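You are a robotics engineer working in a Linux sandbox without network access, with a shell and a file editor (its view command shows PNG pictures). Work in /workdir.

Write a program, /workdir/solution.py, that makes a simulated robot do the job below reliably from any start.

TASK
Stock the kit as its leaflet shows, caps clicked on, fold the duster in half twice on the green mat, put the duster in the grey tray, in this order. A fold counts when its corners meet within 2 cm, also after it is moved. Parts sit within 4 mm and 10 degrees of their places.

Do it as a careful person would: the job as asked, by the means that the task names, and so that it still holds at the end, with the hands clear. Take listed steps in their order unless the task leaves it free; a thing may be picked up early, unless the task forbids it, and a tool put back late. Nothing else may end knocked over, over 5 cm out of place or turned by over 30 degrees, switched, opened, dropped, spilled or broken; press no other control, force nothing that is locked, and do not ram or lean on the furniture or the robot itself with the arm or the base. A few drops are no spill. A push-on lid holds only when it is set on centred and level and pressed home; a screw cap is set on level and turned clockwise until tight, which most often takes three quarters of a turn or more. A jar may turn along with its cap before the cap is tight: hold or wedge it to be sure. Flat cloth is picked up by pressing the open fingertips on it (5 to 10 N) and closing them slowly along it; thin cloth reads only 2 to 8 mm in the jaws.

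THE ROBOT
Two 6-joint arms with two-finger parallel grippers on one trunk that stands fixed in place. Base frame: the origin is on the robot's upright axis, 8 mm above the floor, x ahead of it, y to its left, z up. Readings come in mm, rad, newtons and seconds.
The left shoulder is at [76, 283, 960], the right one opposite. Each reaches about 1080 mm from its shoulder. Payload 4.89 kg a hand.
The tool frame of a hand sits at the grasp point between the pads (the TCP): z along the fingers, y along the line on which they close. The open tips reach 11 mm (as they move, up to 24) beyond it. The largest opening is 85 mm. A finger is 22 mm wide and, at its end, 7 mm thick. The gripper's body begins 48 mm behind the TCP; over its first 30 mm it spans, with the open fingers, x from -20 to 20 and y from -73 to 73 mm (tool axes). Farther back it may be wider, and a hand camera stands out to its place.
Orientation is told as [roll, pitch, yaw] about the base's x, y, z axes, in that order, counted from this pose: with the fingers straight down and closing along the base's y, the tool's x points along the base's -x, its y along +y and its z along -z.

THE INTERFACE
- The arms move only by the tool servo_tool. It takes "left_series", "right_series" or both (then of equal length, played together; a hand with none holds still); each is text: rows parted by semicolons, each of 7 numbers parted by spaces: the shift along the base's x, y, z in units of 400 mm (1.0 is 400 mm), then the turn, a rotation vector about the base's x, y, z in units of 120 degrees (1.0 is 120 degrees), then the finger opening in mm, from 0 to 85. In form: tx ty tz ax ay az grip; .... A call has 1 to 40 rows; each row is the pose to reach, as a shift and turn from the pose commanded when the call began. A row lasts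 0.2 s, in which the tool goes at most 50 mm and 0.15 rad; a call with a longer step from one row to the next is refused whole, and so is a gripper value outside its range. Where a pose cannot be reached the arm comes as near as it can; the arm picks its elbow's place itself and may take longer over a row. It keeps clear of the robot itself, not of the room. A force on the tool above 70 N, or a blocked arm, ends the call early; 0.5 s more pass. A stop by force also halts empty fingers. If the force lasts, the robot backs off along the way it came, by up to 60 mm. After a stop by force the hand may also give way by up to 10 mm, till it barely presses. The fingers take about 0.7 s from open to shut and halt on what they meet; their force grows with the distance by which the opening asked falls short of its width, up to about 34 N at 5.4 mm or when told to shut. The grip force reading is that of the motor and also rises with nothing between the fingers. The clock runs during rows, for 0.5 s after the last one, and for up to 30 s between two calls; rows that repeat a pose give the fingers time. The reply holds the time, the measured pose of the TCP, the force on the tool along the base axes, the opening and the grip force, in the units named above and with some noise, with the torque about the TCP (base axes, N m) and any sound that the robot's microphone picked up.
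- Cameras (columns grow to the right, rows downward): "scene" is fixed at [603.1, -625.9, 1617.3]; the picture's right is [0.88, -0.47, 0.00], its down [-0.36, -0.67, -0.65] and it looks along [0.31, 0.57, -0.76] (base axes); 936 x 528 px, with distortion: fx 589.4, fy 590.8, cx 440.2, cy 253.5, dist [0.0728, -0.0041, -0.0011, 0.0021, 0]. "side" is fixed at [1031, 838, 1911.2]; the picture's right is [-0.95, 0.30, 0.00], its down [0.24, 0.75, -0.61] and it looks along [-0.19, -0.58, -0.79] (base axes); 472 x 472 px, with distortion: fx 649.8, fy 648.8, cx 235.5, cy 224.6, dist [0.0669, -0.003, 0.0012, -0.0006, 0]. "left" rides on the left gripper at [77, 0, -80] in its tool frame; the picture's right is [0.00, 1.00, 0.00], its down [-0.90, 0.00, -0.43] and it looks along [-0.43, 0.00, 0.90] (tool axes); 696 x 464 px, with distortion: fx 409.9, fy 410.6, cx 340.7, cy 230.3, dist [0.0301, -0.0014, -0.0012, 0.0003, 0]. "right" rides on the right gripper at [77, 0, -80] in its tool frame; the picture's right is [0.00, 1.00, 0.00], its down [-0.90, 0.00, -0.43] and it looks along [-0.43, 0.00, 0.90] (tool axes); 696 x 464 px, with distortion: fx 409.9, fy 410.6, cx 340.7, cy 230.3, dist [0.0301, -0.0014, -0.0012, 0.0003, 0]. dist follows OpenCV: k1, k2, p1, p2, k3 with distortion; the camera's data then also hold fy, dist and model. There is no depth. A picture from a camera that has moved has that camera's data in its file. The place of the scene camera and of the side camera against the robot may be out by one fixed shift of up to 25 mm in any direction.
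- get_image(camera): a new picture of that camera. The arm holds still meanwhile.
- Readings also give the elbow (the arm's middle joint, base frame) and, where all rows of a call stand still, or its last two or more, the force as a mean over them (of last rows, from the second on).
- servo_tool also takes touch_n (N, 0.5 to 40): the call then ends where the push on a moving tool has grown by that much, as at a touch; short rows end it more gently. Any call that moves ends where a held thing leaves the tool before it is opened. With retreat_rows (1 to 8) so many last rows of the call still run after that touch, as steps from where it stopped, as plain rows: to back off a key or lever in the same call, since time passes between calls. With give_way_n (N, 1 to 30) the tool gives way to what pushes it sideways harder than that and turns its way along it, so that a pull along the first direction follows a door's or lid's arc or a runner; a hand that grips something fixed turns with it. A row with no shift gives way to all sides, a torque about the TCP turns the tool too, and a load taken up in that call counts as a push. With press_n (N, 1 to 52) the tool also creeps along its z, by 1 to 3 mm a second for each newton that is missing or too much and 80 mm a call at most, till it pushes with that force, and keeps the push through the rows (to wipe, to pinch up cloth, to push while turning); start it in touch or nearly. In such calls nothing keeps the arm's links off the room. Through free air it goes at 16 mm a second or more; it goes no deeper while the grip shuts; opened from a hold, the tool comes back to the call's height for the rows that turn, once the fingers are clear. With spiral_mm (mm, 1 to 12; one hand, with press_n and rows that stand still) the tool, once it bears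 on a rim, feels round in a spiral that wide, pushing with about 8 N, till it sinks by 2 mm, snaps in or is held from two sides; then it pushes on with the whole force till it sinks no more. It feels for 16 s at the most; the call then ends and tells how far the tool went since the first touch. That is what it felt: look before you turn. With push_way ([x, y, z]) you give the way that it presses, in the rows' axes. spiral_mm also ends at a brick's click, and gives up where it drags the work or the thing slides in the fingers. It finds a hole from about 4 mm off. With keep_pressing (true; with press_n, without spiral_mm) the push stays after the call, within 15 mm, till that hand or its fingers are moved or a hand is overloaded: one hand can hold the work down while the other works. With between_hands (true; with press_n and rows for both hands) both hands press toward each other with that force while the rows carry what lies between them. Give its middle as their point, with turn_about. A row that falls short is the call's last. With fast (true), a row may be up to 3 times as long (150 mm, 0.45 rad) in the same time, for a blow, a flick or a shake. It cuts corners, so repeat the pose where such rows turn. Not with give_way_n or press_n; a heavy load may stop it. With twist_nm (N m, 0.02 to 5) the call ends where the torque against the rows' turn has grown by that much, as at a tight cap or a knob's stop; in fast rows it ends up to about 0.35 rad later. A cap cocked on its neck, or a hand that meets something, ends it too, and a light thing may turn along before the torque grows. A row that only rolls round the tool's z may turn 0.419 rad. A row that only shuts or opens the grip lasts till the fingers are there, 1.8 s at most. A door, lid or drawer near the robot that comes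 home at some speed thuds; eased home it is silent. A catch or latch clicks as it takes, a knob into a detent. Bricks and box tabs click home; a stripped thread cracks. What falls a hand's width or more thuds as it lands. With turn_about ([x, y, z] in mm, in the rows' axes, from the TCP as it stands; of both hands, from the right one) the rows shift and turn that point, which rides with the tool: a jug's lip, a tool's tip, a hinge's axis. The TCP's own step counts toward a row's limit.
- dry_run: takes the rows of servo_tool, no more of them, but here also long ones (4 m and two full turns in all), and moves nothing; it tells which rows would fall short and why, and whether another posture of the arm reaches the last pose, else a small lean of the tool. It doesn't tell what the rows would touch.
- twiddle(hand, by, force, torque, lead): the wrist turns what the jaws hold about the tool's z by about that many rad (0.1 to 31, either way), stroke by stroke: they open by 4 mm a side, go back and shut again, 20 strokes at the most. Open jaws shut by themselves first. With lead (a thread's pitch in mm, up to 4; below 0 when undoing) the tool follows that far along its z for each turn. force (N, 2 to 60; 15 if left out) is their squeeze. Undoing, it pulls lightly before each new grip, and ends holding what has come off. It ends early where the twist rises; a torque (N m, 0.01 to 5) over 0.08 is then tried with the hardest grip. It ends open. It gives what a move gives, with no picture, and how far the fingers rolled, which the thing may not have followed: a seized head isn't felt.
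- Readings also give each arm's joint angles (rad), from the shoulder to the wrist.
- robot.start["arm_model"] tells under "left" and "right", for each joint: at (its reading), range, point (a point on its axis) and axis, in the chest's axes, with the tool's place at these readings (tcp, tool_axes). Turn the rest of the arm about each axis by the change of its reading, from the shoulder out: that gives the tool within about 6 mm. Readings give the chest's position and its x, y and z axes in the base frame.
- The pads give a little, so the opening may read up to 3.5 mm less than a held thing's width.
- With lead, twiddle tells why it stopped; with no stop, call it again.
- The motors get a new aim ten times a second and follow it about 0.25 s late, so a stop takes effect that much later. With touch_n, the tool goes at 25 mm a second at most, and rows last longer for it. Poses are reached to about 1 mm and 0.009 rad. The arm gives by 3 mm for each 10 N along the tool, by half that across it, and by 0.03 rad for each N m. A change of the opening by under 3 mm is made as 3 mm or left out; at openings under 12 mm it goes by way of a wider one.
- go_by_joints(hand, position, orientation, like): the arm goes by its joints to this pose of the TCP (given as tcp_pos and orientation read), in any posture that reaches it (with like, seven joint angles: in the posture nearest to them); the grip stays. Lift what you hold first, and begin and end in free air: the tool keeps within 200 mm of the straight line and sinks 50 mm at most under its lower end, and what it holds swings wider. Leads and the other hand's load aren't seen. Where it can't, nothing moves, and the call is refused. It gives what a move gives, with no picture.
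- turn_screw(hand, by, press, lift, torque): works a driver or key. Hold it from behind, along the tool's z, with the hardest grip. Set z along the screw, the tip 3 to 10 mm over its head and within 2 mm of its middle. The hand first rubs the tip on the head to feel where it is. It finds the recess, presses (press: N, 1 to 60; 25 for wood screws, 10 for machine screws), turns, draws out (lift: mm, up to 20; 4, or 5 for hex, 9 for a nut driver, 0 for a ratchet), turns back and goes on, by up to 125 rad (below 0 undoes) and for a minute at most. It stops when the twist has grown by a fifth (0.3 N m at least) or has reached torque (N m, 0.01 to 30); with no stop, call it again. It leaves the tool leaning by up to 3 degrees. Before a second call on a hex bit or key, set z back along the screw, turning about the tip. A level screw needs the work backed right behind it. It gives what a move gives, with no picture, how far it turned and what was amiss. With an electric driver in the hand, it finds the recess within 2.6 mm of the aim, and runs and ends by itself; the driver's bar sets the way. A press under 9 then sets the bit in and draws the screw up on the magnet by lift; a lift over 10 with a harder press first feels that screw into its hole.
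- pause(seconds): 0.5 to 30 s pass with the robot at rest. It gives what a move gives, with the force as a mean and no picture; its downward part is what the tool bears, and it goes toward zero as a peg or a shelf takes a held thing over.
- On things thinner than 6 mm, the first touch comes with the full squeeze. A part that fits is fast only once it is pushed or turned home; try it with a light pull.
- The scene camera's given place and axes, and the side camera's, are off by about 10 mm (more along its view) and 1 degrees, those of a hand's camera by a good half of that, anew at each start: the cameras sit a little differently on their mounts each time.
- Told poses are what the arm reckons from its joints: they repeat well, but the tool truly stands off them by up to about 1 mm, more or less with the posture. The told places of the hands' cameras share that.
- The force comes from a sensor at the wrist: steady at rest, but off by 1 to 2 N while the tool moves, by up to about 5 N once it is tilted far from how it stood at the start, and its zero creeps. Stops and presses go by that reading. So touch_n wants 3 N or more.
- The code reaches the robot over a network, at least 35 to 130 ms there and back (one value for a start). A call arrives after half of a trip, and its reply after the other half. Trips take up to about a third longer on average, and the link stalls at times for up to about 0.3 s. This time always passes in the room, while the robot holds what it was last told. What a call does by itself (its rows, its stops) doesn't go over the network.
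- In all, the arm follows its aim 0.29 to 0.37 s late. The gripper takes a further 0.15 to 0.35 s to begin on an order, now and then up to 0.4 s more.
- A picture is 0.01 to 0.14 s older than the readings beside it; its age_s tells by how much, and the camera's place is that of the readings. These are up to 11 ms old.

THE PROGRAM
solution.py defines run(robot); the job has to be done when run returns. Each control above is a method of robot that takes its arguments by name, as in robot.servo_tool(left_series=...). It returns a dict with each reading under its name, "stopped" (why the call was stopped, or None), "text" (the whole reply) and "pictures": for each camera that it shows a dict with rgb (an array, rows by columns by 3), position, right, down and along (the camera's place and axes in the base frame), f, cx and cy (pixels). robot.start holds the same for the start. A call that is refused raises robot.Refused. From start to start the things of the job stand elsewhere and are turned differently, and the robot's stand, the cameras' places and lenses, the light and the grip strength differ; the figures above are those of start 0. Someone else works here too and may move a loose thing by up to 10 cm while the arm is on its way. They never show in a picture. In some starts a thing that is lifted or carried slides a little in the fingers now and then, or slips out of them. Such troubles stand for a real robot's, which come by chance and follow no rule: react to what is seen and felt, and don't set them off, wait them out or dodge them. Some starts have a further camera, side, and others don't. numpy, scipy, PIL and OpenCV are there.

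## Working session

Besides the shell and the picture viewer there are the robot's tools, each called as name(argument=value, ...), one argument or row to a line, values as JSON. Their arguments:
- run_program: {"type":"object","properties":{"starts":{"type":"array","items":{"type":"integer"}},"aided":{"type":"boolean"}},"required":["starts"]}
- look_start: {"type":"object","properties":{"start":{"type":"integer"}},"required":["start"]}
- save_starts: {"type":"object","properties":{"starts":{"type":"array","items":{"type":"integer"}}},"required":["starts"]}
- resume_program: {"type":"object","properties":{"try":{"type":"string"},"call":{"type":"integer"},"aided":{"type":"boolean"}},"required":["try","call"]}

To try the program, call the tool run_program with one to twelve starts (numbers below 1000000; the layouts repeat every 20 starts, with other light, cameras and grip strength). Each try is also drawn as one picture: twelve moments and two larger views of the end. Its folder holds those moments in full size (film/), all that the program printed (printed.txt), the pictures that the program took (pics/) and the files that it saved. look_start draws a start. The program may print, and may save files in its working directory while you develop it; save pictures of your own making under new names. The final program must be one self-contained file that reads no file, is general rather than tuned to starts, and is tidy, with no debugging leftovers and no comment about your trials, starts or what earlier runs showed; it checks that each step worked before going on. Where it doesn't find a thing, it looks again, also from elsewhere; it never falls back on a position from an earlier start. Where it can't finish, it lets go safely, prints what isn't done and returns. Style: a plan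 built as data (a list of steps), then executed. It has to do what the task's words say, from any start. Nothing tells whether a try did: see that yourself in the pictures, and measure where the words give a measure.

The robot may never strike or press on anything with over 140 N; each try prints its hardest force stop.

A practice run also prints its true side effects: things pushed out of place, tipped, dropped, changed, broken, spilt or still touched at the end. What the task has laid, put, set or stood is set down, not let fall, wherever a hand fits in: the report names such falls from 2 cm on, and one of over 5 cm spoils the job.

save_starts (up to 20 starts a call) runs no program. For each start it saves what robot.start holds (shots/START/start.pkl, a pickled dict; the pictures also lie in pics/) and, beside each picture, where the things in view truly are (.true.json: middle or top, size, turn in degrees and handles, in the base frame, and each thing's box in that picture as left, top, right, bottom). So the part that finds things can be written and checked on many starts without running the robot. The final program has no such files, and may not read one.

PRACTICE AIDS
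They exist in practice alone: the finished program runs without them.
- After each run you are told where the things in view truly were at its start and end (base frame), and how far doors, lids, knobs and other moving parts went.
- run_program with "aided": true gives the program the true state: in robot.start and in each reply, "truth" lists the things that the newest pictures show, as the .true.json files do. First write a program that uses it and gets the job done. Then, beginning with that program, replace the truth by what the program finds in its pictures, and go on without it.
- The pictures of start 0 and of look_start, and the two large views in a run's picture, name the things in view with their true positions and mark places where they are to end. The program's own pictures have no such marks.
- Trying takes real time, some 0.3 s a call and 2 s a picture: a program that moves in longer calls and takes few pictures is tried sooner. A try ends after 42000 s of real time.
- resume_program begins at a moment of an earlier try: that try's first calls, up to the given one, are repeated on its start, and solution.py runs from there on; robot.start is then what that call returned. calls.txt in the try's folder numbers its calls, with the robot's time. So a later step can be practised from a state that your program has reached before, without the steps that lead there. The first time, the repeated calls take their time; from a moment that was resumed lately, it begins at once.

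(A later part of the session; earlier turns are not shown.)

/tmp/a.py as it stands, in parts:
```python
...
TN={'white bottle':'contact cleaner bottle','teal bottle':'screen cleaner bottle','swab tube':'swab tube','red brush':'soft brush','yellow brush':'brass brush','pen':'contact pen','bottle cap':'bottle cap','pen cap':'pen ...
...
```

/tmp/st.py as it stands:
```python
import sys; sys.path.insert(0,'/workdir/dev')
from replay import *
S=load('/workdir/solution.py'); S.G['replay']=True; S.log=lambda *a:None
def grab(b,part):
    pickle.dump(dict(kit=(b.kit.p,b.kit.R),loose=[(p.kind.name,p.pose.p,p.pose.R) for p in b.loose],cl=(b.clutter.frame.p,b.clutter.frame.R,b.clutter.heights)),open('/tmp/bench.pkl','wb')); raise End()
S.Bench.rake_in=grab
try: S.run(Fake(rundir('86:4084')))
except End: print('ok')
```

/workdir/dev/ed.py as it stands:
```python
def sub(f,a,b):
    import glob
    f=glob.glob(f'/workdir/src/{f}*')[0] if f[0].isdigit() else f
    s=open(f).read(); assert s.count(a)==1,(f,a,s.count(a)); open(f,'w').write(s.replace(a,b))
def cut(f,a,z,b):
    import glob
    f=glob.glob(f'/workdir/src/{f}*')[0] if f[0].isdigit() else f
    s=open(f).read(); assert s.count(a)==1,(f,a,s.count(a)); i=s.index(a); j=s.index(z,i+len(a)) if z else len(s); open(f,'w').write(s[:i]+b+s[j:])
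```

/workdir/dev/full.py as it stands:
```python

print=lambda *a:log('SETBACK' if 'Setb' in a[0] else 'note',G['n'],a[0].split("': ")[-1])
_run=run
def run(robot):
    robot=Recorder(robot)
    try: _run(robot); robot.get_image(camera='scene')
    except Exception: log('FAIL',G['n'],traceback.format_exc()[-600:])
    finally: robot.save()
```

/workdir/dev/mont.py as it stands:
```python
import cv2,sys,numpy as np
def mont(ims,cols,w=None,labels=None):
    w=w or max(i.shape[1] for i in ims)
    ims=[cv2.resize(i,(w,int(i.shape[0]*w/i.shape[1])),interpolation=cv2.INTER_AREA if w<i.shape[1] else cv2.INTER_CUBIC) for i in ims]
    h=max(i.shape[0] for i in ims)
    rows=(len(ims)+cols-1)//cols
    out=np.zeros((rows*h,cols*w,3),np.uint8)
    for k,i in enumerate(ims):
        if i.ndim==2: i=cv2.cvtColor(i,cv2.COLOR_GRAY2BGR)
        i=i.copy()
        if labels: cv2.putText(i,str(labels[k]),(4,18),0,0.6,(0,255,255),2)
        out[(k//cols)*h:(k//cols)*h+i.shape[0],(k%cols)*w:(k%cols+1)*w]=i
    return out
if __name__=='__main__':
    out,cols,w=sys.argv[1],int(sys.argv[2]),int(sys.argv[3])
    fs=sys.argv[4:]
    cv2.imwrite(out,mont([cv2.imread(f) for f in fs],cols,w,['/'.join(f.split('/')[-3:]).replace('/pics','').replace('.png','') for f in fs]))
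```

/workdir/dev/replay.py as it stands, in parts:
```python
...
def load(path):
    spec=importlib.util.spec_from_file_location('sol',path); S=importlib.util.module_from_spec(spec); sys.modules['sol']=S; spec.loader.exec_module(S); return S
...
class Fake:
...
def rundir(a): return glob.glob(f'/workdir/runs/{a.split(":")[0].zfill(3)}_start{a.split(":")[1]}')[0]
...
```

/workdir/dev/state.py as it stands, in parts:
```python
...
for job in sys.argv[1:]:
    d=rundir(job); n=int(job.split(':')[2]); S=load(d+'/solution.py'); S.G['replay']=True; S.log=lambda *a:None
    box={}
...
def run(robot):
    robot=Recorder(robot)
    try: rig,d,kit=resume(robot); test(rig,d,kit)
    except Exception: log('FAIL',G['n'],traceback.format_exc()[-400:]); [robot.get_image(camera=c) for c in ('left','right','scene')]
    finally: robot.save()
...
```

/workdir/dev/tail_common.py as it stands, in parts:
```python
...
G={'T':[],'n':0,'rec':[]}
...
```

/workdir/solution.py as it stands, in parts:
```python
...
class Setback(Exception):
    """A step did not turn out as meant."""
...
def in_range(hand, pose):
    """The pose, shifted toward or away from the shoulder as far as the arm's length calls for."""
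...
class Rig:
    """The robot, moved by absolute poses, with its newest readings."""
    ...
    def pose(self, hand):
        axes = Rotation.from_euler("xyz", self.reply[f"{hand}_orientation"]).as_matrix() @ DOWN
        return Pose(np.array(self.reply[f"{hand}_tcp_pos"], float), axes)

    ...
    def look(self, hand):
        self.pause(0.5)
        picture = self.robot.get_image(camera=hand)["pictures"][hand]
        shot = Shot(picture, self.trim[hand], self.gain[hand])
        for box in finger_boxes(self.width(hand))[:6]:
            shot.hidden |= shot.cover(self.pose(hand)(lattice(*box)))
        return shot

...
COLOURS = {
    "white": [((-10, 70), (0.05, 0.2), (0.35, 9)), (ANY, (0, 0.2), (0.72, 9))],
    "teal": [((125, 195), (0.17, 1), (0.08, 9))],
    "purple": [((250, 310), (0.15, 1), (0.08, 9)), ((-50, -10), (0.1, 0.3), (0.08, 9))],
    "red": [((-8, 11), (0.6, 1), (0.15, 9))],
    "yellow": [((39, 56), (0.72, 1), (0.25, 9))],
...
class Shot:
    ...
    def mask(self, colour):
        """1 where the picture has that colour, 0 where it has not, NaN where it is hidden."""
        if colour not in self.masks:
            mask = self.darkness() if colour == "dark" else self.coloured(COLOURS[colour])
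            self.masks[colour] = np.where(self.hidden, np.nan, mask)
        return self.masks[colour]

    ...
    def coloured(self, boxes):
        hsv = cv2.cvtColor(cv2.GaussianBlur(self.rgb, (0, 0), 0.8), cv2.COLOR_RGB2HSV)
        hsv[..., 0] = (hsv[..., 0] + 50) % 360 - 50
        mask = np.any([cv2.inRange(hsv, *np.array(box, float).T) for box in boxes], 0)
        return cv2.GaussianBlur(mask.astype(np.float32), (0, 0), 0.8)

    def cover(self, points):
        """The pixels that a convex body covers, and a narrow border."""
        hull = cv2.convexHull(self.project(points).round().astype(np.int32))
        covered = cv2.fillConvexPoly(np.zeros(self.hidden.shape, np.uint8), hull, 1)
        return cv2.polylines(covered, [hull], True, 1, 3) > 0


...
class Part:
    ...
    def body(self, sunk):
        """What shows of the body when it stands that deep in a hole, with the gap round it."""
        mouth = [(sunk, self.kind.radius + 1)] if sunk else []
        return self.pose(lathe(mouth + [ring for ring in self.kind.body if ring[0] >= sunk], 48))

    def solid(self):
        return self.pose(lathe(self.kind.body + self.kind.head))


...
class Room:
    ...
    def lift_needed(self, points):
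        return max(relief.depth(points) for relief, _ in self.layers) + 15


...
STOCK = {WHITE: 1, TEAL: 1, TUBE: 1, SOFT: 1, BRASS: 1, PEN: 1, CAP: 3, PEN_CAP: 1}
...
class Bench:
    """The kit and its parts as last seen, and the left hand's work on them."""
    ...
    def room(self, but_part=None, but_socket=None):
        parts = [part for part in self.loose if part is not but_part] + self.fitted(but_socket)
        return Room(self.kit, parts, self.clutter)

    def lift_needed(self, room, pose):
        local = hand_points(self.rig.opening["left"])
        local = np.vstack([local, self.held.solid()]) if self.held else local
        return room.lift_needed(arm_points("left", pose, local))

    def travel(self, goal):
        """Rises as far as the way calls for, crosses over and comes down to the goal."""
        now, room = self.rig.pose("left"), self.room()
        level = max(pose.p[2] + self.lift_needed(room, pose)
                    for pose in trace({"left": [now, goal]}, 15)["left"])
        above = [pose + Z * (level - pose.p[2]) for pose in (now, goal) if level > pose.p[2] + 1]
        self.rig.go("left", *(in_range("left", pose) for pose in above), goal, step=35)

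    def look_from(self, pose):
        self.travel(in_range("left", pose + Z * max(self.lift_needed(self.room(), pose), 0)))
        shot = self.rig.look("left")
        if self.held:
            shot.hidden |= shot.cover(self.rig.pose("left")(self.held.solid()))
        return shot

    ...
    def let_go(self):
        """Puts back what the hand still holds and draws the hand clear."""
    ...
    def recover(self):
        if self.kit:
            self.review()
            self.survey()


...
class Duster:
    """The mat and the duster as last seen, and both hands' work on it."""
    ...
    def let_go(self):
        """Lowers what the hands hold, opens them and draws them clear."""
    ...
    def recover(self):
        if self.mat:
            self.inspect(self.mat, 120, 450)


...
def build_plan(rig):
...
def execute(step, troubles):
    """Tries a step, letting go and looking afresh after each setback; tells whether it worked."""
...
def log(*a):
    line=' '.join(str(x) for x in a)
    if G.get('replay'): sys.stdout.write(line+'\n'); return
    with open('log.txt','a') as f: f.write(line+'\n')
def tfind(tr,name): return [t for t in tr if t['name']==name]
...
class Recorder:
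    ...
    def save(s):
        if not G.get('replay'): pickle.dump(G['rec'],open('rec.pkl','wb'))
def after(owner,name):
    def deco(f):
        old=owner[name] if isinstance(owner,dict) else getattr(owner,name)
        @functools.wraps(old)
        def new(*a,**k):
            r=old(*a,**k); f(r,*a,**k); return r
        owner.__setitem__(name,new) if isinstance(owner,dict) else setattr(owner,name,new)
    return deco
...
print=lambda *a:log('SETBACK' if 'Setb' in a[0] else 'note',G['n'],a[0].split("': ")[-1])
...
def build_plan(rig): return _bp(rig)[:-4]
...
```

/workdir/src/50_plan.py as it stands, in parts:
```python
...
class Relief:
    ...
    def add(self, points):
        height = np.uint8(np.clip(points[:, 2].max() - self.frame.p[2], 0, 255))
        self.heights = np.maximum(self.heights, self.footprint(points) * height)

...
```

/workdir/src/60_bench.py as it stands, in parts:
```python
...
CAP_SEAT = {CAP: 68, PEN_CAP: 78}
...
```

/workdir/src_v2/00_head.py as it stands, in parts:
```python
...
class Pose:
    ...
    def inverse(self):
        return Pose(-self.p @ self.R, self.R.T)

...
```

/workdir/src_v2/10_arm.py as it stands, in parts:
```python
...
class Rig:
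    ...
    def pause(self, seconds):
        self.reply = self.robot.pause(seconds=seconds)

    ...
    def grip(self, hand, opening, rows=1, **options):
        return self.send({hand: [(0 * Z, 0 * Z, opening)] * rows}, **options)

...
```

View /tmp/m.png

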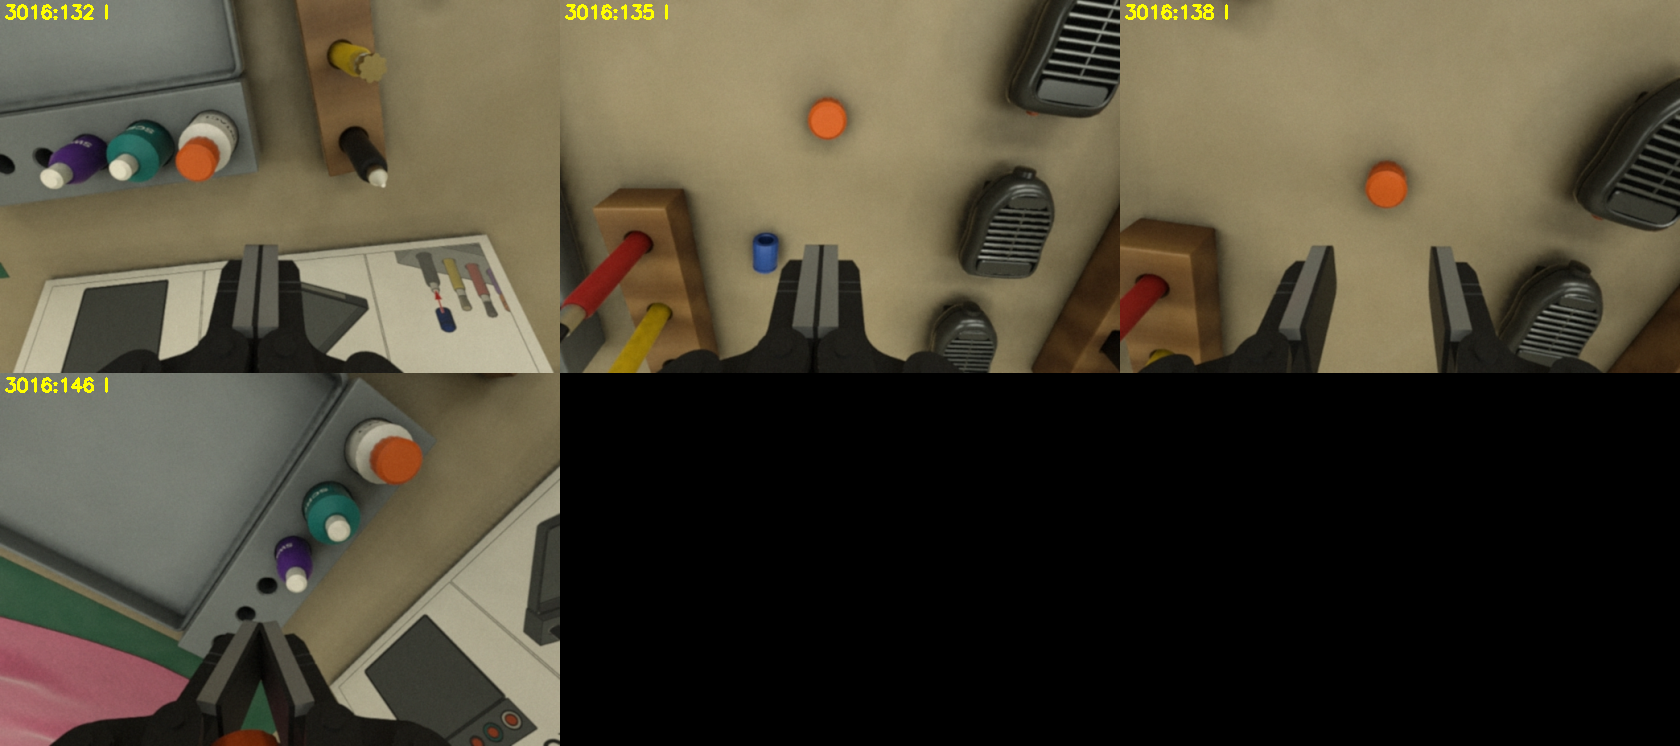

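```bash
cd /workdir/dev; cat > hs.py <<'EOF'
"""hs.py RUN:START ...: share of the held part's expected silhouette that has its colour"""
import sys; from replay import *
for job in sys.argv[1:]:
    d=rundir(job); S=load(d+'/solution.py'); S.G['replay']=True; S.log=lambda *a:None
    out=[]
    def look_from(self,pose,S=S,out=out):
        self.travel(S.in_range("left", pose + S.Z * max(self.lift_needed(self.room(), pose), 0)))
        shot=self.rig.look('left')
        if self.held:
            hand=self.rig.pose('left'); k=self.held.kind
            m=shot.mask(k.colour); c=shot.cover(hand(self.held.body(0)))
            out.append((job,S.G['n'],k.name,float(np.nanmean(m[c])),int(np.isfinite(m[c]).sum())))
            pickle.dump((shot.rgb,shot.hidden.copy(),c,m),open(f'/tmp/hs/{job.replace(":","_")}_{S.G["n"]}.pkl','wb')) if not k.head else None
            shot.masks={}
            shot.hidden|=shot.cover(hand(self.held.solid()))
        return shot
    S.Bench.look_from=look_from
    def stop(*a,**k): raise End(0)
    S.Duster.find=stop
    try: S.run(Fake(d))
    except End as e: pass
    print(job,' '.join(f"{o[2][:1]}{o[2].split()[-1][:1]}{o[1]}={o[3]:.2f}" for o in out),flush=True)
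EOF
mkdir -p /tmp/hs; ls ../runs | grep -E "^(075|07[0-9]|08[0-9])" | tr '\n' ' '; cat tail_common.py | head -70; cat state.py
```

```text
070_start1016 071_start1016 071_start1100 071_start1101 071_start1102 071_start1103 071_start1105 071_start1107 071_start1109 071_start1110 071_start1113 071_start1115 071_start1119 072_start1105 073_start1105 074_start53 075_start2000 075_start2001 075_start2002 075_start2003 075_start2005 075_start2008 075_start2010 075_start2012 075_start2013 075_start2015 075_start2017 075_start2019 076_start2005 077_start1016 078_start3004 078_start3006 078_start3007 078_start3009 078_start3011 078_start3014 078_start3016 078_start3018 078_start3025 078_start3035 078_start3041 078_start3053 085_start5008 085_start5010 085_start5012 085_start5013 085_start5020 085_start5023 085_start5035 085_start5062 085_start5065 085_start5074 085_start5083 085_start5085 086_start4084 087_start4084 087_start4164 088_start5000 088_start5001 088_start5002 088_start5003 088_start5005 088_start5006 088_start5007 088_start5009 088_start5011 088_start5016 088_start5018 088_start53 
import sys,pickle,time,traceback,functools
np.set_printoptions(precision=2,suppress=True,linewidth=200)
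G={'T':[],'n':0,'rec':[]}
def log(*a):
    line=' '.join(str(x) for x in a)
    if G.get('replay'): sys.stdout.write(line+'\n'); return
    with open('log.txt','a') as f: f.write(line+'\n')
def tfind(tr,name): return [t for t in tr if t['name']==name]
TN={'white bottle':'contact cleaner bottle','teal bottle':'screen cleaner bottle','swab tube':'swab tube','red brush':'soft brush','yellow brush':'brass brush','pen':'contact pen','bottle cap':'bottle cap','pen cap':'pen cap'}
def terr(part):
    c=part.pose(Z*part.kind.length/2); L=tfind(G['T'],TN[part.kind.name])
    if not L: return 'no truth'
    t=min(L,key=lambda t:norm(t['centre']-c)); return f"{(c-t['centre']).round(1)} tilt {t['tilt']}/{np.degrees(np.arccos(np.clip(part.pose.axis[2],-1,1))):.0f}"+(f" yaw {t['yaw']}/{np.degrees(bearing(part.pose.axis)):.0f}" if t['tilt']>5 else '')
def brief(r,h='left'):
    extra=[l[:70] for l in r['text'].split('\n') if not l.startswith(('left','right','chest','time_s'))]
    return f"t={r['time_s']} p={r[h+'_tcp_pos']} F={r[h+'_ft_force']} w={r[h+'_gripper_width']} gf={r[h+'_gripper_force']} {extra or ''}"
class Recorder:
    def __init__(s,robot):
        s.robot=robot; s.start=robot.start; s.Refused=robot.Refused; s.note('start',{},robot.start)
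    def note(s,name,kw,r):
        if r.get('truth'): G['T']=r['truth']
        G['rec'].append((name,kw,{**r,'pictures':{c:{k:v for k,v in p.items() if k!='rgb'} for c,p in r.get('pictures',{}).items()}}))
        for l in r.get('text','').split('\n') if name!='start' else []:
            if l.startswith('heard') or (l.startswith('stopped') and 'as much as was asked' not in l) or 'went since' in l: log('     !',G['n'],l[:110])
    def __getattr__(s,name):
        def call(**kw):
            G['n']+=1; r=getattr(s.robot,name)(**kw); s.note(name,kw,r); return r
        return call
    def save(s):
        if not G.get('replay'): pickle.dump(G['rec'],open('rec.pkl','wb'))
def after(owner,name):
    def deco(f):
        old=owner[name] if isinstance(owner,dict) else getattr(owner,name)
        @functools.wraps(old)
        def new(*a,**k):
            r=old(*a,**k); f(r,*a,**k); return r
        owner.__setitem__(name,new) if isinstance(owner,dict) else setattr(owner,name,new)
    return deco
def heldnow(b): return Part(b.held.kind,b.rig.pose('left')@b.held.pose)
def traytruth(kit):
    L=tfind(G['T'],'grey tray'); return (kit.p+4*Z-L[0]['top'],round(np.degrees(bearing(kit.R[:,0]))-L[0]['yaw']-90,1).item()) if L else ''
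@after(globals(),'calibrate')
def _(r,rig,hand,kit): log('cal',hand,r.p,rig.trim[hand],rig.gain[hand],*traytruth(r))
@after(Bench,'survey')
def _(r,b,*a): log('survey',G['n'],len(b.loose),'; '.join(f'{p.kind.name} {terr(p)}' for p in b.loose if 'no' in terr(p) or max(abs(float(v)) for v in terr(p)[1:].split(']')[0].split())>2.5) if G['T'] else [p.kind.name for p in b.loose])
@after(Bench,'take')
def _(r,b,part,g): log(' take',G['n'],part.kind.name,'price',round(g.price,1),'lean',*(round(norm(attitude('left',p)[:2]),2) for p in (g.take,g.leave)),terr(heldnow(b)),b.rig.width('left'),b.rig.reply['left_gripper_force'])
@after(Bench,'track_kit')
def _(r,b,shot,sh,i=None): log('  track',G['n'],i,r,*traytruth(b.kit),terr(b.seat(b.stacks[i][-1],i)) if i is not None and b.stacks[i] else '','held '+terr(heldnow(b)) if b.held else '')
@after(Bench,'check_hold')
def _(r,b,*a): log('  HOLD',G['n'],terr(heldnow(b)))
@after(Bench,'lower')
def _(r,b,axes,foot,*a): log('  lower',G['n'],round(b.height_over(foot),1),terr(heldnow(b)))
@after(globals(),'bore_shade')
def _(r,shot,cap): log('  bore',G['n'],round(float(r),2),terr(cap))
"""state.py RUN:START:CALL ... -> dev/st.py with rig/duster state at those calls"""
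import sys; from replay import *
out={}
for job in sys.argv[1:]:
    d=rundir(job); n=int(job.split(':')[2]); S=load(d+'/solution.py'); S.G['replay']=True; S.log=lambda *a:None
    box={}
    S.after(S.Duster,'__init__')(lambda r,dd,rig,kit,*a: box.update(d=dd,kit=kit))
    f=Fake(d,n)
    try: S.run(f)
    except End: pass
    D=box['d']; r=D.rig; L=lambda a:np.round(a,5).tolist(); P=lambda p:(L(p.p),L(S.Rotation.from_matrix(p.R).as_rotvec()))
    out[job]=dict(key=L(r.reply['right_tcp_pos']),mat=P(D.mat),kit=P(getattr(box['kit'],'kit',box['kit'])),full=bool(getattr(box['kit'],'stacks',[0])[0]),grips={h:P(v) for h,v in D.grips.items()},corners=L(D.corners),size=L(D.size),trim={h:L(v) for h,v in r.trim.items()},gain={h:L(v) for h,v in r.gain.items()},mount={h:P(v) for h,v in r.mount.items()},opening={h:float(v) for h,v in r.opening.items()})
open('/workdir/dev/st.py','w').write('STATES='+repr(out)+'''
def run(robot):
    robot=Recorder(robot)
    try: rig,d,kit=resume(robot); test(rig,d,kit)
    except Exception: log('FAIL',G['n'],traceback.format_exc()[-400:]); [robot.get_image(camera=c) for c in ('left','right','scene')]
    finally: robot.save()
def resume(robot):
    s=min(STATES.values(),key=lambda s:norm(np.subtract(s['key'],robot.start['right_tcp_pos']))); P=lambda a:Pose(np.array(a[0]),turn(a[1]))
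    rig=Rig.__new__(Rig); rig.robot=robot; rig.reply=robot.start; rig.clicked=False; rig.opening=s['opening']
    rig.trim={h:np.array(v) for h,v in s['trim'].items()}; rig.gain={h:np.array(v) for h,v in s['gain'].items()}; rig.mount={h:P(v) for h,v in s['mount'].items()}
    b=Bench(rig); b.kit=P(s['kit']); b.clutter=Relief(b.kit)
    for kind,i in LEAFLET*s['full']: b.stacks[i].append(kind)
    d=Duster(rig,b); d.grips={h:P(v) for h,v in s['grips'].items()}; d.mat=P(s['mat']); d.corners=np.array(s['corners']); d.size=s['size']; d.mat_size=412
    return rig,d,P(s['kit'])
''')
```

```bash
cd /workdir/dev; export OMP_NUM_THREADS=1 OPENBLAS_NUM_THREADS=1; time (ls ../runs | grep -E "^(088|091)" | sed 's/_start/:/' | xargs -P2 -n1 python3 hs.py 2>&1 | grep -v Warn)
```

```text
088:5001 wb54=0.89 tb72=0.80 st95=0.76 bc118=0.67 bc155=0.53 bc188=0.48 rb214=0.62 yb233=0.57 pp255=0.80 pc315=0.80
088:5000 wb90=0.86 tb113=0.80 st134=0.78 bc160=0.41 bc186=0.41 bc215=0.41 rb244=0.60 yb263=0.59 pp285=0.79 pc308=0.84
088:5002 wb53=0.86 tb72=0.82 st89=0.79 bc112=0.61 bc143=0.73 bc170=0.56 rb196=0.64 yb219=0.57 pp239=0.81 pc279=0.86
088:5005 wb51=0.88 tb68=0.81 st88=0.78 bc110=0.47 bc142=0.42 bc172=0.36 rb198=0.61 yb223=0.58 pp244=0.79 pc266=0.75
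088:5003 wb54=0.84 tb74=0.81 st91=0.78 bc148=0.48 bc180=0.44 bc189=0.50 bc198=0.55 bc244=0.55 bc276=0.55 rb298=0.61 yb318=0.56 pp337=0.85 pc360=0.69
088:5006 wb54=0.90 tb75=0.76 st95=0.76 bc115=0.68 bc149=0.65 bc181=0.54 rb210=0.63 yb230=0.57 pp250=0.79 pc274=0.86
088:5007 wb51=0.86 tb69=0.78 st87=0.78 bc107=0.50 bc169=0.62 bc201=0.55 rb226=0.62 yb249=0.63 pp266=0.83 pc302=0.71
088:5009 wb54=0.87 tb71=0.81 st94=0.76 bc119=0.73 bc186=0.78 bc222=0.65 rb245=0.62 yb263=0.57 pp281=0.83 pc304=0.69
088:5011 wb53=0.86 tb74=0.76 st97=0.73 bc120=0.68 bc150=0.61 bc174=0.51 rb202=0.59 yb222=0.57 pp243=0.82 pc267=0.75
088:5016 wb51=0.85 tb69=0.79 st90=0.81 bc110=0.56 bc142=0.63 bc173=0.56 rb196=0.62 yb218=0.57 pp240=0.85 pc265=0.83
088:5018 wb51=0.87 tb71=0.80 st88=0.78 bc114=0.54 bc149=0.46 bc181=0.48 rb200=0.63 yb219=0.58 pp239=0.84 pc277=0.81
088:53 wb53=0.70 tb71=0.68 st91=0.88 bc111=0.47 bc144=0.55 bc175=0.56 rb204=0.70 yb224=0.61 pp245=0.88 pc268=0.85
091:5015 wb54=0.87 tb74=0.78 st97=0.76 bc119=0.58 bc153=0.57 bc185=0.51
091:3016 wb54=0.86 tb71=0.82 st89=0.82 bc110=0.63 bc146=0.00 bc203=0.72
091:6124 wb54=0.85 tb75=0.80 st97=0.77 bc117=0.48 bc150=0.44 bc214=0.62
real	4m2.401s
user	7m7.984s
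sys	0m4.480s
```

```bash
cd /workdir/dev; rm -f /tmp/m.png; cat > hv.py <<'EOF'
import sys,pickle,cv2,numpy as np
from mont import mont
ims=[];labs=[]
for n in sys.argv[1:]:
    rgb,hid,c,m=pickle.load(open(f'/tmp/hs/{n}.pkl','rb'))
    im=cv2.resize((np.clip(rgb,0,1)**.7*255).astype(np.uint8)[...,::-1],None,fx=2,fy=2)
    for mask,col in ((c,(0,255,0)),(hid,(255,0,0)),(np.nan_to_num(m)>.5,(255,255,0))):
        k=cv2.resize(mask.astype(np.uint8),None,fx=2,fy=2); im[cv2.morphologyEx(k,cv2.MORPH_GRADIENT,np.ones((2,2)))>0]=col
    ims.append(im[500:928,480:900]); labs.append(n)
cv2.imwrite('/tmp/m.png',mont(ims,4,380,labs))
EOF
python3 hv.py 088_5000_160 088_5005_172 088_5003_148 088_5003_180 088_5003_189 088_5009_186 091_3016_146 088_5003_360
```

```text
(no output)
```

View /tmp/m.png

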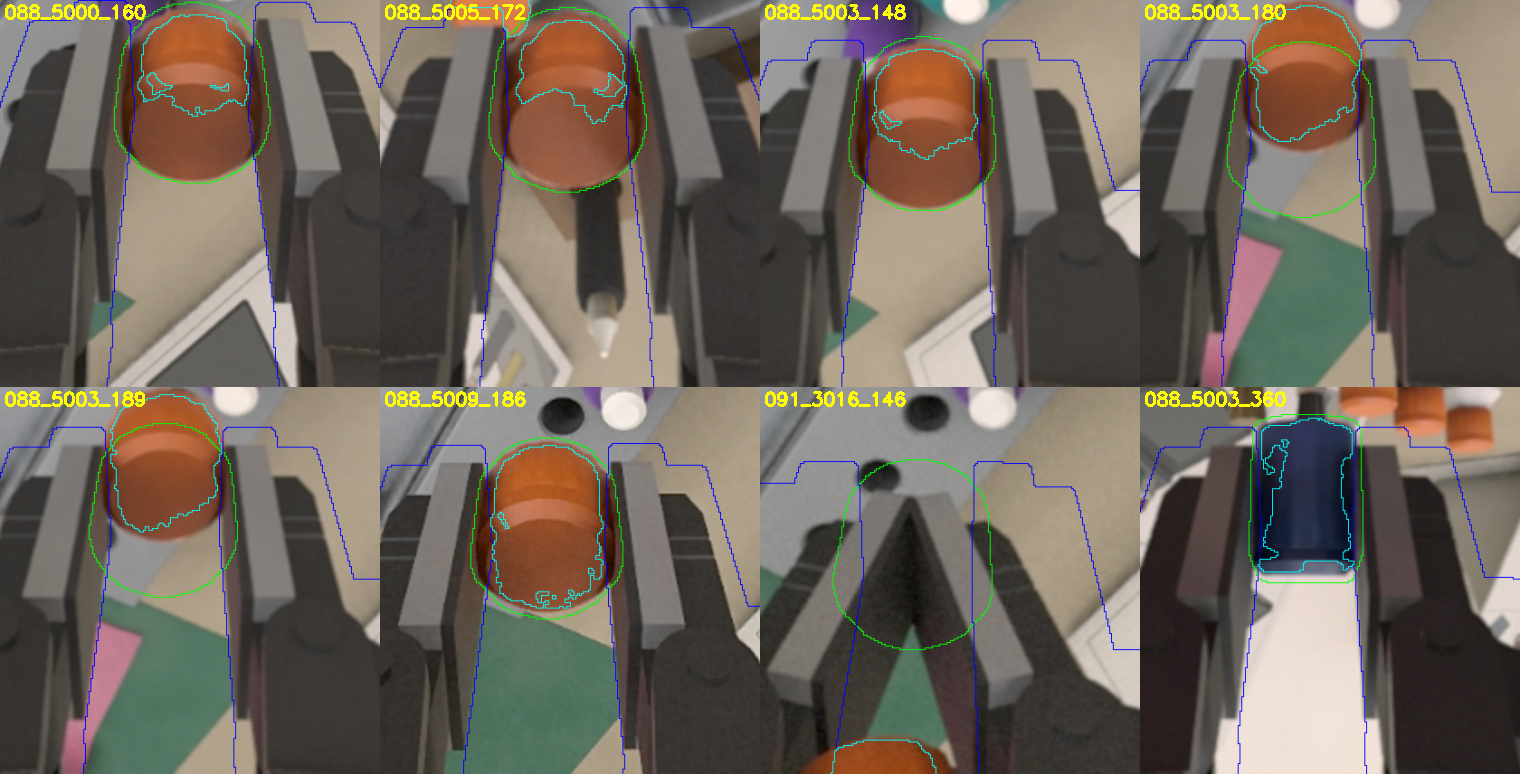

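```bash
cd /workdir/dev; cat b.sh; python3 - <<'EOF'
from ed import *
sub('60','''        if self.held:
            shot.hidden |= shot.cover(self.rig.pose("left")(self.held.solid()))
        return shot
''','''        if self.held:
            covered = shot.cover(self.rig.pose("left")(self.held.solid()))
            if shot.coloured(COLOURS[self.held.kind.colour])[covered].mean() < 0.06:
                raise Setback(f"the {self.held.kind.name} has slipped from between the pads")
            shot.hidden |= covered
        return shot
''')
sub('60','''    def look_from(self, pose):
''','''    def look_from(self, pose):
        """A picture from that pose or above it, in which a held part has to show in its place."""
''')
EOF
cat > bstate.py <<'EOF'
"""bstate.py RUN:START:CALL -> dev/bst.py: resumes with the bench's state at that call; define test(rig,b,plan)"""
import sys,io,zlib,base64; from replay import *
job=sys.argv[1]; d=rundir(job); n=int(job.split(':')[2]); S=load(d+'/solution.py'); S.G['replay']=True; S.log=lambda *a:None
box={}; S.after(S.Bench,'__init__')(lambda r,b,*a: box.update(b=b))
try: S.run(Fake(d,n))
except End: pass
b=box['b']; r=b.rig
class P(pickle.Pickler):
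    def persistent_id(s,o):
        if isinstance(o,S.Kind): return ('k',o.name)
        if isinstance(o,type) and o.__module__=='sol': return ('c',o.__name__)
f=io.BytesIO(); P(f,2).dump(({k:v for k,v in vars(b).items() if k!='rig'},{k:v for k,v in vars(r).items() if k not in('robot','reply')}))
open('/workdir/dev/bst.py','w').write('BLOB='+repr(base64.b64encode(zlib.compress(f.getvalue())))+'''
import io,zlib,base64
class U(pickle.Unpickler):
    def persistent_load(s,i): return globals()[i[1]] if i[0]=='c' else next(k for k in STOCK if k.name==i[1])
print=lambda *a:log('SETBACK' if 'Setb' in a[0] else 'note',G['n'],a[0].split("': ")[-1])
def run(robot):
    robot=Recorder(robot)
    try:
        B,R=U(io.BytesIO(zlib.decompress(base64.b64decode(BLOB)))).load()
        rig=Rig.__new__(Rig); rig.robot=robot; rig.reply=robot.start; vars(rig).update(R)
        plan=build_plan(rig); b=plan[0].worker; vars(b).update(B); test(rig,b,plan)
    except Exception: log('FAIL',G['n'],traceback.format_exc()[-600:])
    finally: robot.get_image(camera='scene'); robot.save()
''')
EOF
python3 bstate.py 091:3016:144; cat > u1.py <<'EOF'
def test(rig,b,plan):
    T=(Setback,rig.robot.Refused)
    try: b.look_from(rig.pose('left'))
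    except Setback as e: log('SETBACK',e,[ (t['centre'],t['tilt']) for t in tfind(G['T'],'bottle cap')])
    b.let_go(); rig.look('left'); log('after',[ (t['centre'],t['tilt']) for t in tfind(G['T'],'bottle cap')])
    b.recover(); log(execute(plan[5],T))
EOF
./b.sh bst.py u1.py
```

```text
#!/bin/bash
cd /workdir; if [ -z "$1" ]; then cat src/*.py > solution.py; else cat src/*.py dev/tail_common.py "${@/#/dev/}" > solution.py; fi; python3 -m py_compile solution.py; wc -l solution.py
1809 solution.py
```

resume_program(
  try="091_start3016",
  call=144,
  aided=true,
)

```text
start 3016: the program ran to its end; ended at 296 s after 61 calls; force stops 0; side effects: none; picture: runs/092_start3016/film.png
truly, at the start (base frame, mm): contact cleaner bottle middle [683.0, 311.0, 769.0], turned -150.0 degrees; screen cleaner bottle middle [835.0, 400.0, 769.0], turned 3.0 degrees; swab tube middle [979.0, 285.0, 769.0], turned 10.0 degrees; soft brush middle [781.0, 259.0, 787.0], turned -94.0 degrees; brass brush middle [840.0, 255.0, 787.0], turned -94.0 degrees; contact pen middle [900.0, 251.0, 784.0], turned -94.0 degrees; bottle cap middle [718.0, 427.0, 738.0], turned -1.0 degrees; bottle cap middle [713.0, 383.0, 738.0], turned 153.0 degrees; bottle cap middle [619.0, 307.0, 738.0], turned -80.0 degrees; pen cap middle [809.0, 332.0, 738.0], turned -10.0 degrees; duster middle [706.0, -277.0, 731.0], its own corners [[535.0, -119.0, 731.0], [540.0, -446.0, 730.0], [875.0, -428.0, 730.0], [868.0, -127.0, 730.0]], 97% lying open; green mat top [707.0, -277.0, 729.0], turned -99.0 degrees; grey tray top [700.0, 89.0, 733.0], turned -99.0 degrees; small microphone middle [677.0, 513.0, 744.0], turned -102.0 degrees; small microphone middle [788.0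, 496.0, 744.0], turned -97.0 degrees; spare battery pack middle [681.0, 634.0, 772.0], turned -99.0 degrees
truly, at the end (base frame, mm): contact cleaner bottle middle [863.0, 158.0, 777.0], turned -163.0 degrees; screen cleaner bottle middle [856.0, 112.0, 777.0], turned -82.0 degrees; swab tube middle [849.0, 72.0, 777.0], turned -86.0 degrees; soft brush middle [781.0, 259.0, 787.0], turned -94.0 degrees; brass brush middle [840.0, 255.0, 787.0], turned -94.0 degrees; contact pen middle [900.0, 251.0, 784.0], turned -94.0 degrees; bottle cap middle [863.0, 158.0, 814.0], turned -114.0 degrees; bottle cap middle [713.0, 383.0, 740.0], turned -174.0 degrees; bottle cap middle [856.0, 112.0, 814.0], turned -142.0 degrees; pen cap middle [809.0, 332.0, 738.0], turned -10.0 degrees; duster middle [706.0, -277.0, 731.0], its own corners [[535.0, -119.0, 731.0], [540.0, -446.0, 730.0], [875.0, -428.0, 730.0], [868.0, -127.0, 730.0]], 97% lying open; green mat top [707.0, -277.0, 729.0], turned -99.0 degrees; grey tray top [700.0, 89.0, 733.0], turned -99.0 degrees; cleaning kit middle [732.0, 84.0, 749.0], turned -99.0 degrees; brush holder middle [840.0, 255.0, 743.0], turned -94.0 degrees; cleaning kit leaflet middle [1090.0, 125.0, 862.0], turned -100.0 degrees
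```

```bash
cd /workdir/runs; d=$(ls -d 092*); cat $d/log.txt | cut -c1-260
```

```text
SETBACK the bottle cap has slipped from between the pads [([863.0, 158.0, 814.0], 0), ([823.0, 86.0, 948.0], 18), ([619.0, 307.0, 738.0], 0)]
  lower 6 -3.6 [ -0.7   1.  -47.3] tilt 19/0 yaw 169.0/-174
after [([863.0, 158.0, 814.0], 0), ([713.0, 383.0, 740.0], 90), ([619.0, 307.0, 738.0], 0)]
  track 13 None [1.   0.78 0.62 1.   0.96 0.7 ] [-0.21  0.48 -0.69] -0.2  
survey 31 6 
  bore 34 1.06 [-0.2 -0.5 -0.7] tilt 0/180
 take 40 bottle cap price 0.5 lean 0.0 0.0 [ 0.1  0.3 -0.9] tilt 0/0 21.8 32.3
  track 43 1 [0.97 0.57 0.72 0.9  0.53 0.  ] [-0.26  0.39 -0.69] -0.3 [-0.5 -0.4 -0.7] tilt 0/0 held [ 0.2  0.1 -0.5] tilt 0/0
  lower 46 1.2 [-0.3 -0.3 -0.5] tilt 0/0
  track 51 1 [0.6  1.   0.48 0.9  1.   0.8 ] [ 0.26  0.86 -0.69] -0.5 [ 0.1 -0.5 -1.7] tilt 0/0 
     ! 56 heard: snap
  track 60 1 [0.94 1.   0.41 0.64 1.   0.93] [ 0.41 -0.39 -0.69] -0.3 [ 0.2 -0.2 -0.7] tilt 0/0 
True
```

```bash
cd /workdir/dev; cat slips.py | head -30; grep -l "SETBACK" ../runs/0[5-9]*/log.txt | while read f; do grep -H SETBACK $f | sed 's#../runs/##; s#/log.txt:SETBACK##' | grep -v -i "duster\|fold\|cloth\|pleat\|pinch" | cut -c1-90 | head -3; done | tail -50; grep -H "Setback" ../runs/0{78,85,90}*/printed.txt | sed 's#../runs/##; s#/printed.txt:Setback in the step##' | cut -c1-150
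```

```text
import sys,glob,pickle,numpy as np
from scipy.spatial.transform import Rotation as R
np.set_printoptions(precision=1,suppress=True)
N=('contact cleaner bottle','screen cleaner bottle','swab tube','soft brush','brass brush','contact pen','bottle cap','pen cap')
for d in sum((sorted(glob.glob(f'/workdir/runs/{a}_start*')) for a in sys.argv[1:]),[]):
    rec=pickle.load(open(d+'/rec.pkl','rb')); last=None; prev={}
    for n,(name,kw,r) in enumerate(rec):
        if 'left_tcp_pos' not in r or not r.get('truth'): continue
        p=np.array(r['left_tcp_pos']); A=R.from_euler('xyz',r['left_orientation']).as_matrix()@np.diag([-1.,1,-1])
        T=[t for t in r['truth'] if t['name'] in N]
        holding=r['left_gripper_force']>5 and r['left_gripper_width']>8
        cur=None
        if holding and T:
            t=min(T,key=lambda t:np.linalg.norm(t['centre']-p-20*A[:,2])); cur=(t['name'],(t['centre']-p)@A,t['tilt'])
            if last and last[0]==cur[0] and np.linalg.norm(cur[1]-last[1])>1.9: print(d[-11:],n,'slid',cur[0],cur[1]-last[1],'tilt',last[2],cur[2],'down=',-A[2],[k for k in kw if 'series' not in k])
        last=cur
054_start40 119 the left hand gets no hold of both layers
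054_start40 195 the left hand gets no hold of both layers
054_start41 121 the left hand gets no hold of both layers
054_start41 185 the left hand gets no hold of both layers
054_start41 249 the left hand gets no hold of both layers
054_start43 121 the left hand gets no hold of both layers
054_start46 115 the left hand gets no hold of both layers
054_start46 200 the left hand gets no hold of both layers
054_start52 115 the left hand gets no hold of both layers
054_start52 194 the left hand gets no hold of both layers
054_start52 273 the left hand gets no hold of both layers
054_start53 126 the left hand gets no hold of both layers
055_start40 82 the left hand gets no hold of both layers
055_start41 88 the left hand gets no hold of both layers
055_start43 88 the left hand gets no hold of both layers
055_start52 88 the left hand gets no hold of both layers
057_start15 115 the left arm does not reach
058_start115 270 there is no way to grasp the pen cap
058_start115 295 there is no way to grasp the pen cap
058_start115 320 there is no way to grasp the pen cap
058_start15 254 there is no way to grasp the pen cap
058_start15 279 there is no way to grasp the pen cap
058_start15 304 there is no way to grasp the pen cap
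058_start200 52 the left hand was held up: stopped in row 4 (left hand): the held thing le
059_start115 353 a hand was held up: None
059_start15 353 a hand was held up: None
059_start200 254 the pen cap is not in the jaws
064_start1016 240 there is no way to grasp the pen cap
064_start1016 265 there is no way to grasp the pen cap
064_start1016 290 there is no way to grasp the pen cap
065_start1022 271 there is no way to grasp the pen cap
075_start2001 171 the bottle cap is not in the jaws
075_start2003 52 the left hand was held up: stopped in row 7 (left hand): the held thing l
075_start2010 256 the pen cap is not in the jaws
075_start2013 174 the bottle cap is not in the jaws
075_start2015 269 the left hand was held up: stopped in row 6 (left hand): the held thing 
088_start5000 55 the left hand was held up: stopped in row 7 (left hand): the held thing l
088_start5001 277 the pen cap is not in the jaws
088_start5003 110 the bottle cap is not in the jaws
088_start5003 204 the bottle cap does not go into its place
088_start5007 134 the bottle cap is not in the jaws
088_start5009 148 the bottle cap is not in the jaws
091_start3016 166 the bottle cap is not in its place
091_start3016 220 there is no way to grasp the bottle cap
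091_start3016 245 there is no way to grasp the bottle cap
092_start3016 the bottle cap has slipped from between the pads [([863.0, 158.0, 814.0], 0)
078_start3004 'fit the bottle cap at socket 3': there is no way to grasp the bottle cap
078_start3004 'fit the bottle cap at socket 3': there is no way to grasp the bottle cap
078_start3004 'fit the bottle cap at socket 3': there is no way to grasp the bottle cap
078_start3004 'fit the bottle cap at socket 3': there is no way to grasp the bottle cap
078_start3007 'fit the bottle cap at socket 2': the bottle cap is not in the jaws
078_start3011 'fit the teal bottle at socket 2': the teal bottle is not where it was
078_start3011 'fit the teal bottle at socket 2': the teal bottle is not in the jaws
078_start3016 'fit the bottle cap at socket 2': the bottle cap is not in its place
078_start3025 'fit the bottle cap at socket 1': the bottle cap is not in the jaws
085_start5062 'fit the bottle cap at socket 1': the bottle cap is not in the jaws
085_start5062 'fit the bottle cap at socket 3': the left hand was held up: stopped in row 8 (left hand): the held thing left the tool; the commanded p
085_start5083 'fit the bottle cap at socket 2': the bottle cap is not in the jaws
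085_start5085 'fit the swab tube at socket 3': the left hand was held up: stopped in row 3 (left hand): the held thing left the tool; the commanded po
090_start5015 'fit the bottle cap at socket 1': the bottle cap is not in the jaws
090_start5015 'fit the bottle cap at socket 3': the bottle cap is not in its place
090_start5015 'fit the bottle cap at socket 3': the bottle cap is not where it was
090_start5015 'fit the bottle cap at socket 3': the bottle cap is not where it was
090_start5015 'fit the bottle cap at socket 3': the bottle cap is not where it was
090_start5075 'fit the bottle cap at socket 1': the bottle cap is not in the jaws
090_start6124 'fit the bottle cap at socket 1': the bottle cap is not in its place
090_start6124 'fit the bottle cap at socket 3': the bottle cap is not where it was
090_start6124 'fit the bottle cap at socket 3': the bottle cap is not where it was
090_start6124 'fit the bottle cap at socket 3': the bottle cap is not where it was
090_start6124 'fit the bottle cap at socket 3': the bottle cap is not where it was
```

```bash
cd /workdir/dev; cat > dr.py <<'EOF'
import random
_send=Rig.send
def send(rig,rows,**o):
    if G.get('drop') and len(rows.get('left',[]))>=3:
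        G['drop']=False; L=rows['left']; k=G['rnd'].randrange(1,len(L)); g=L[0][2]
        rows={'left':[(s,t,g+(14 if i>=k else 0)) for i,(s,t,_) in enumerate(L[:k+3])]}
        _send(rig,rows); rig.pause(0.5); rig.grip('left',g); G['dropped']=True
        raise Setback(f'DROP row {k}/{len(L)}')
    return _send(rig,rows,**o)
Rig.send=send
@after(Bench,'fetch')
def _(r,b,kind,i):
    if (kind,i) not in G['seen']: G['seen'].add((kind,i)); G['drop']=G['rnd'].random()<0.45; G['kind']=kind
@after(Bench,'recover')
def _(r,b):
    log('note at',[(b.kit.inverse(t['centre']).round().astype(int).tolist(),t['tilt']) for t in tfind(G['T'],TN[G['kind'].name])] if 'kind' in G else '')
_ex=execute
def execute(step,troubles):
    if 'rnd' not in G: G['rnd']=random.Random(SEED+int(sum(step.worker.rig.reply['left_tcp_pos'])*10+sum(step.worker.rig.robot.start['pictures']['scene']['position']))); G['seen']=set()
    if step.arguments and step.arguments[0] in CAP_SEAT and not step.worker.stacks[step.arguments[1]]: return True
    if not _ex(step,troubles): log('FAILED',G['n'],step.aim); G['fails']=G.get('fails',0)+1
    return G.get('fails',0)<2
SEED=1
EOF
cat b1.py | head -20; ./b.sh c_common.py full.py b1.py dr.py
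```

```text
_bp=build_plan
def build_plan(rig): return _bp(rig)[:-4]
1859 solution.py
```

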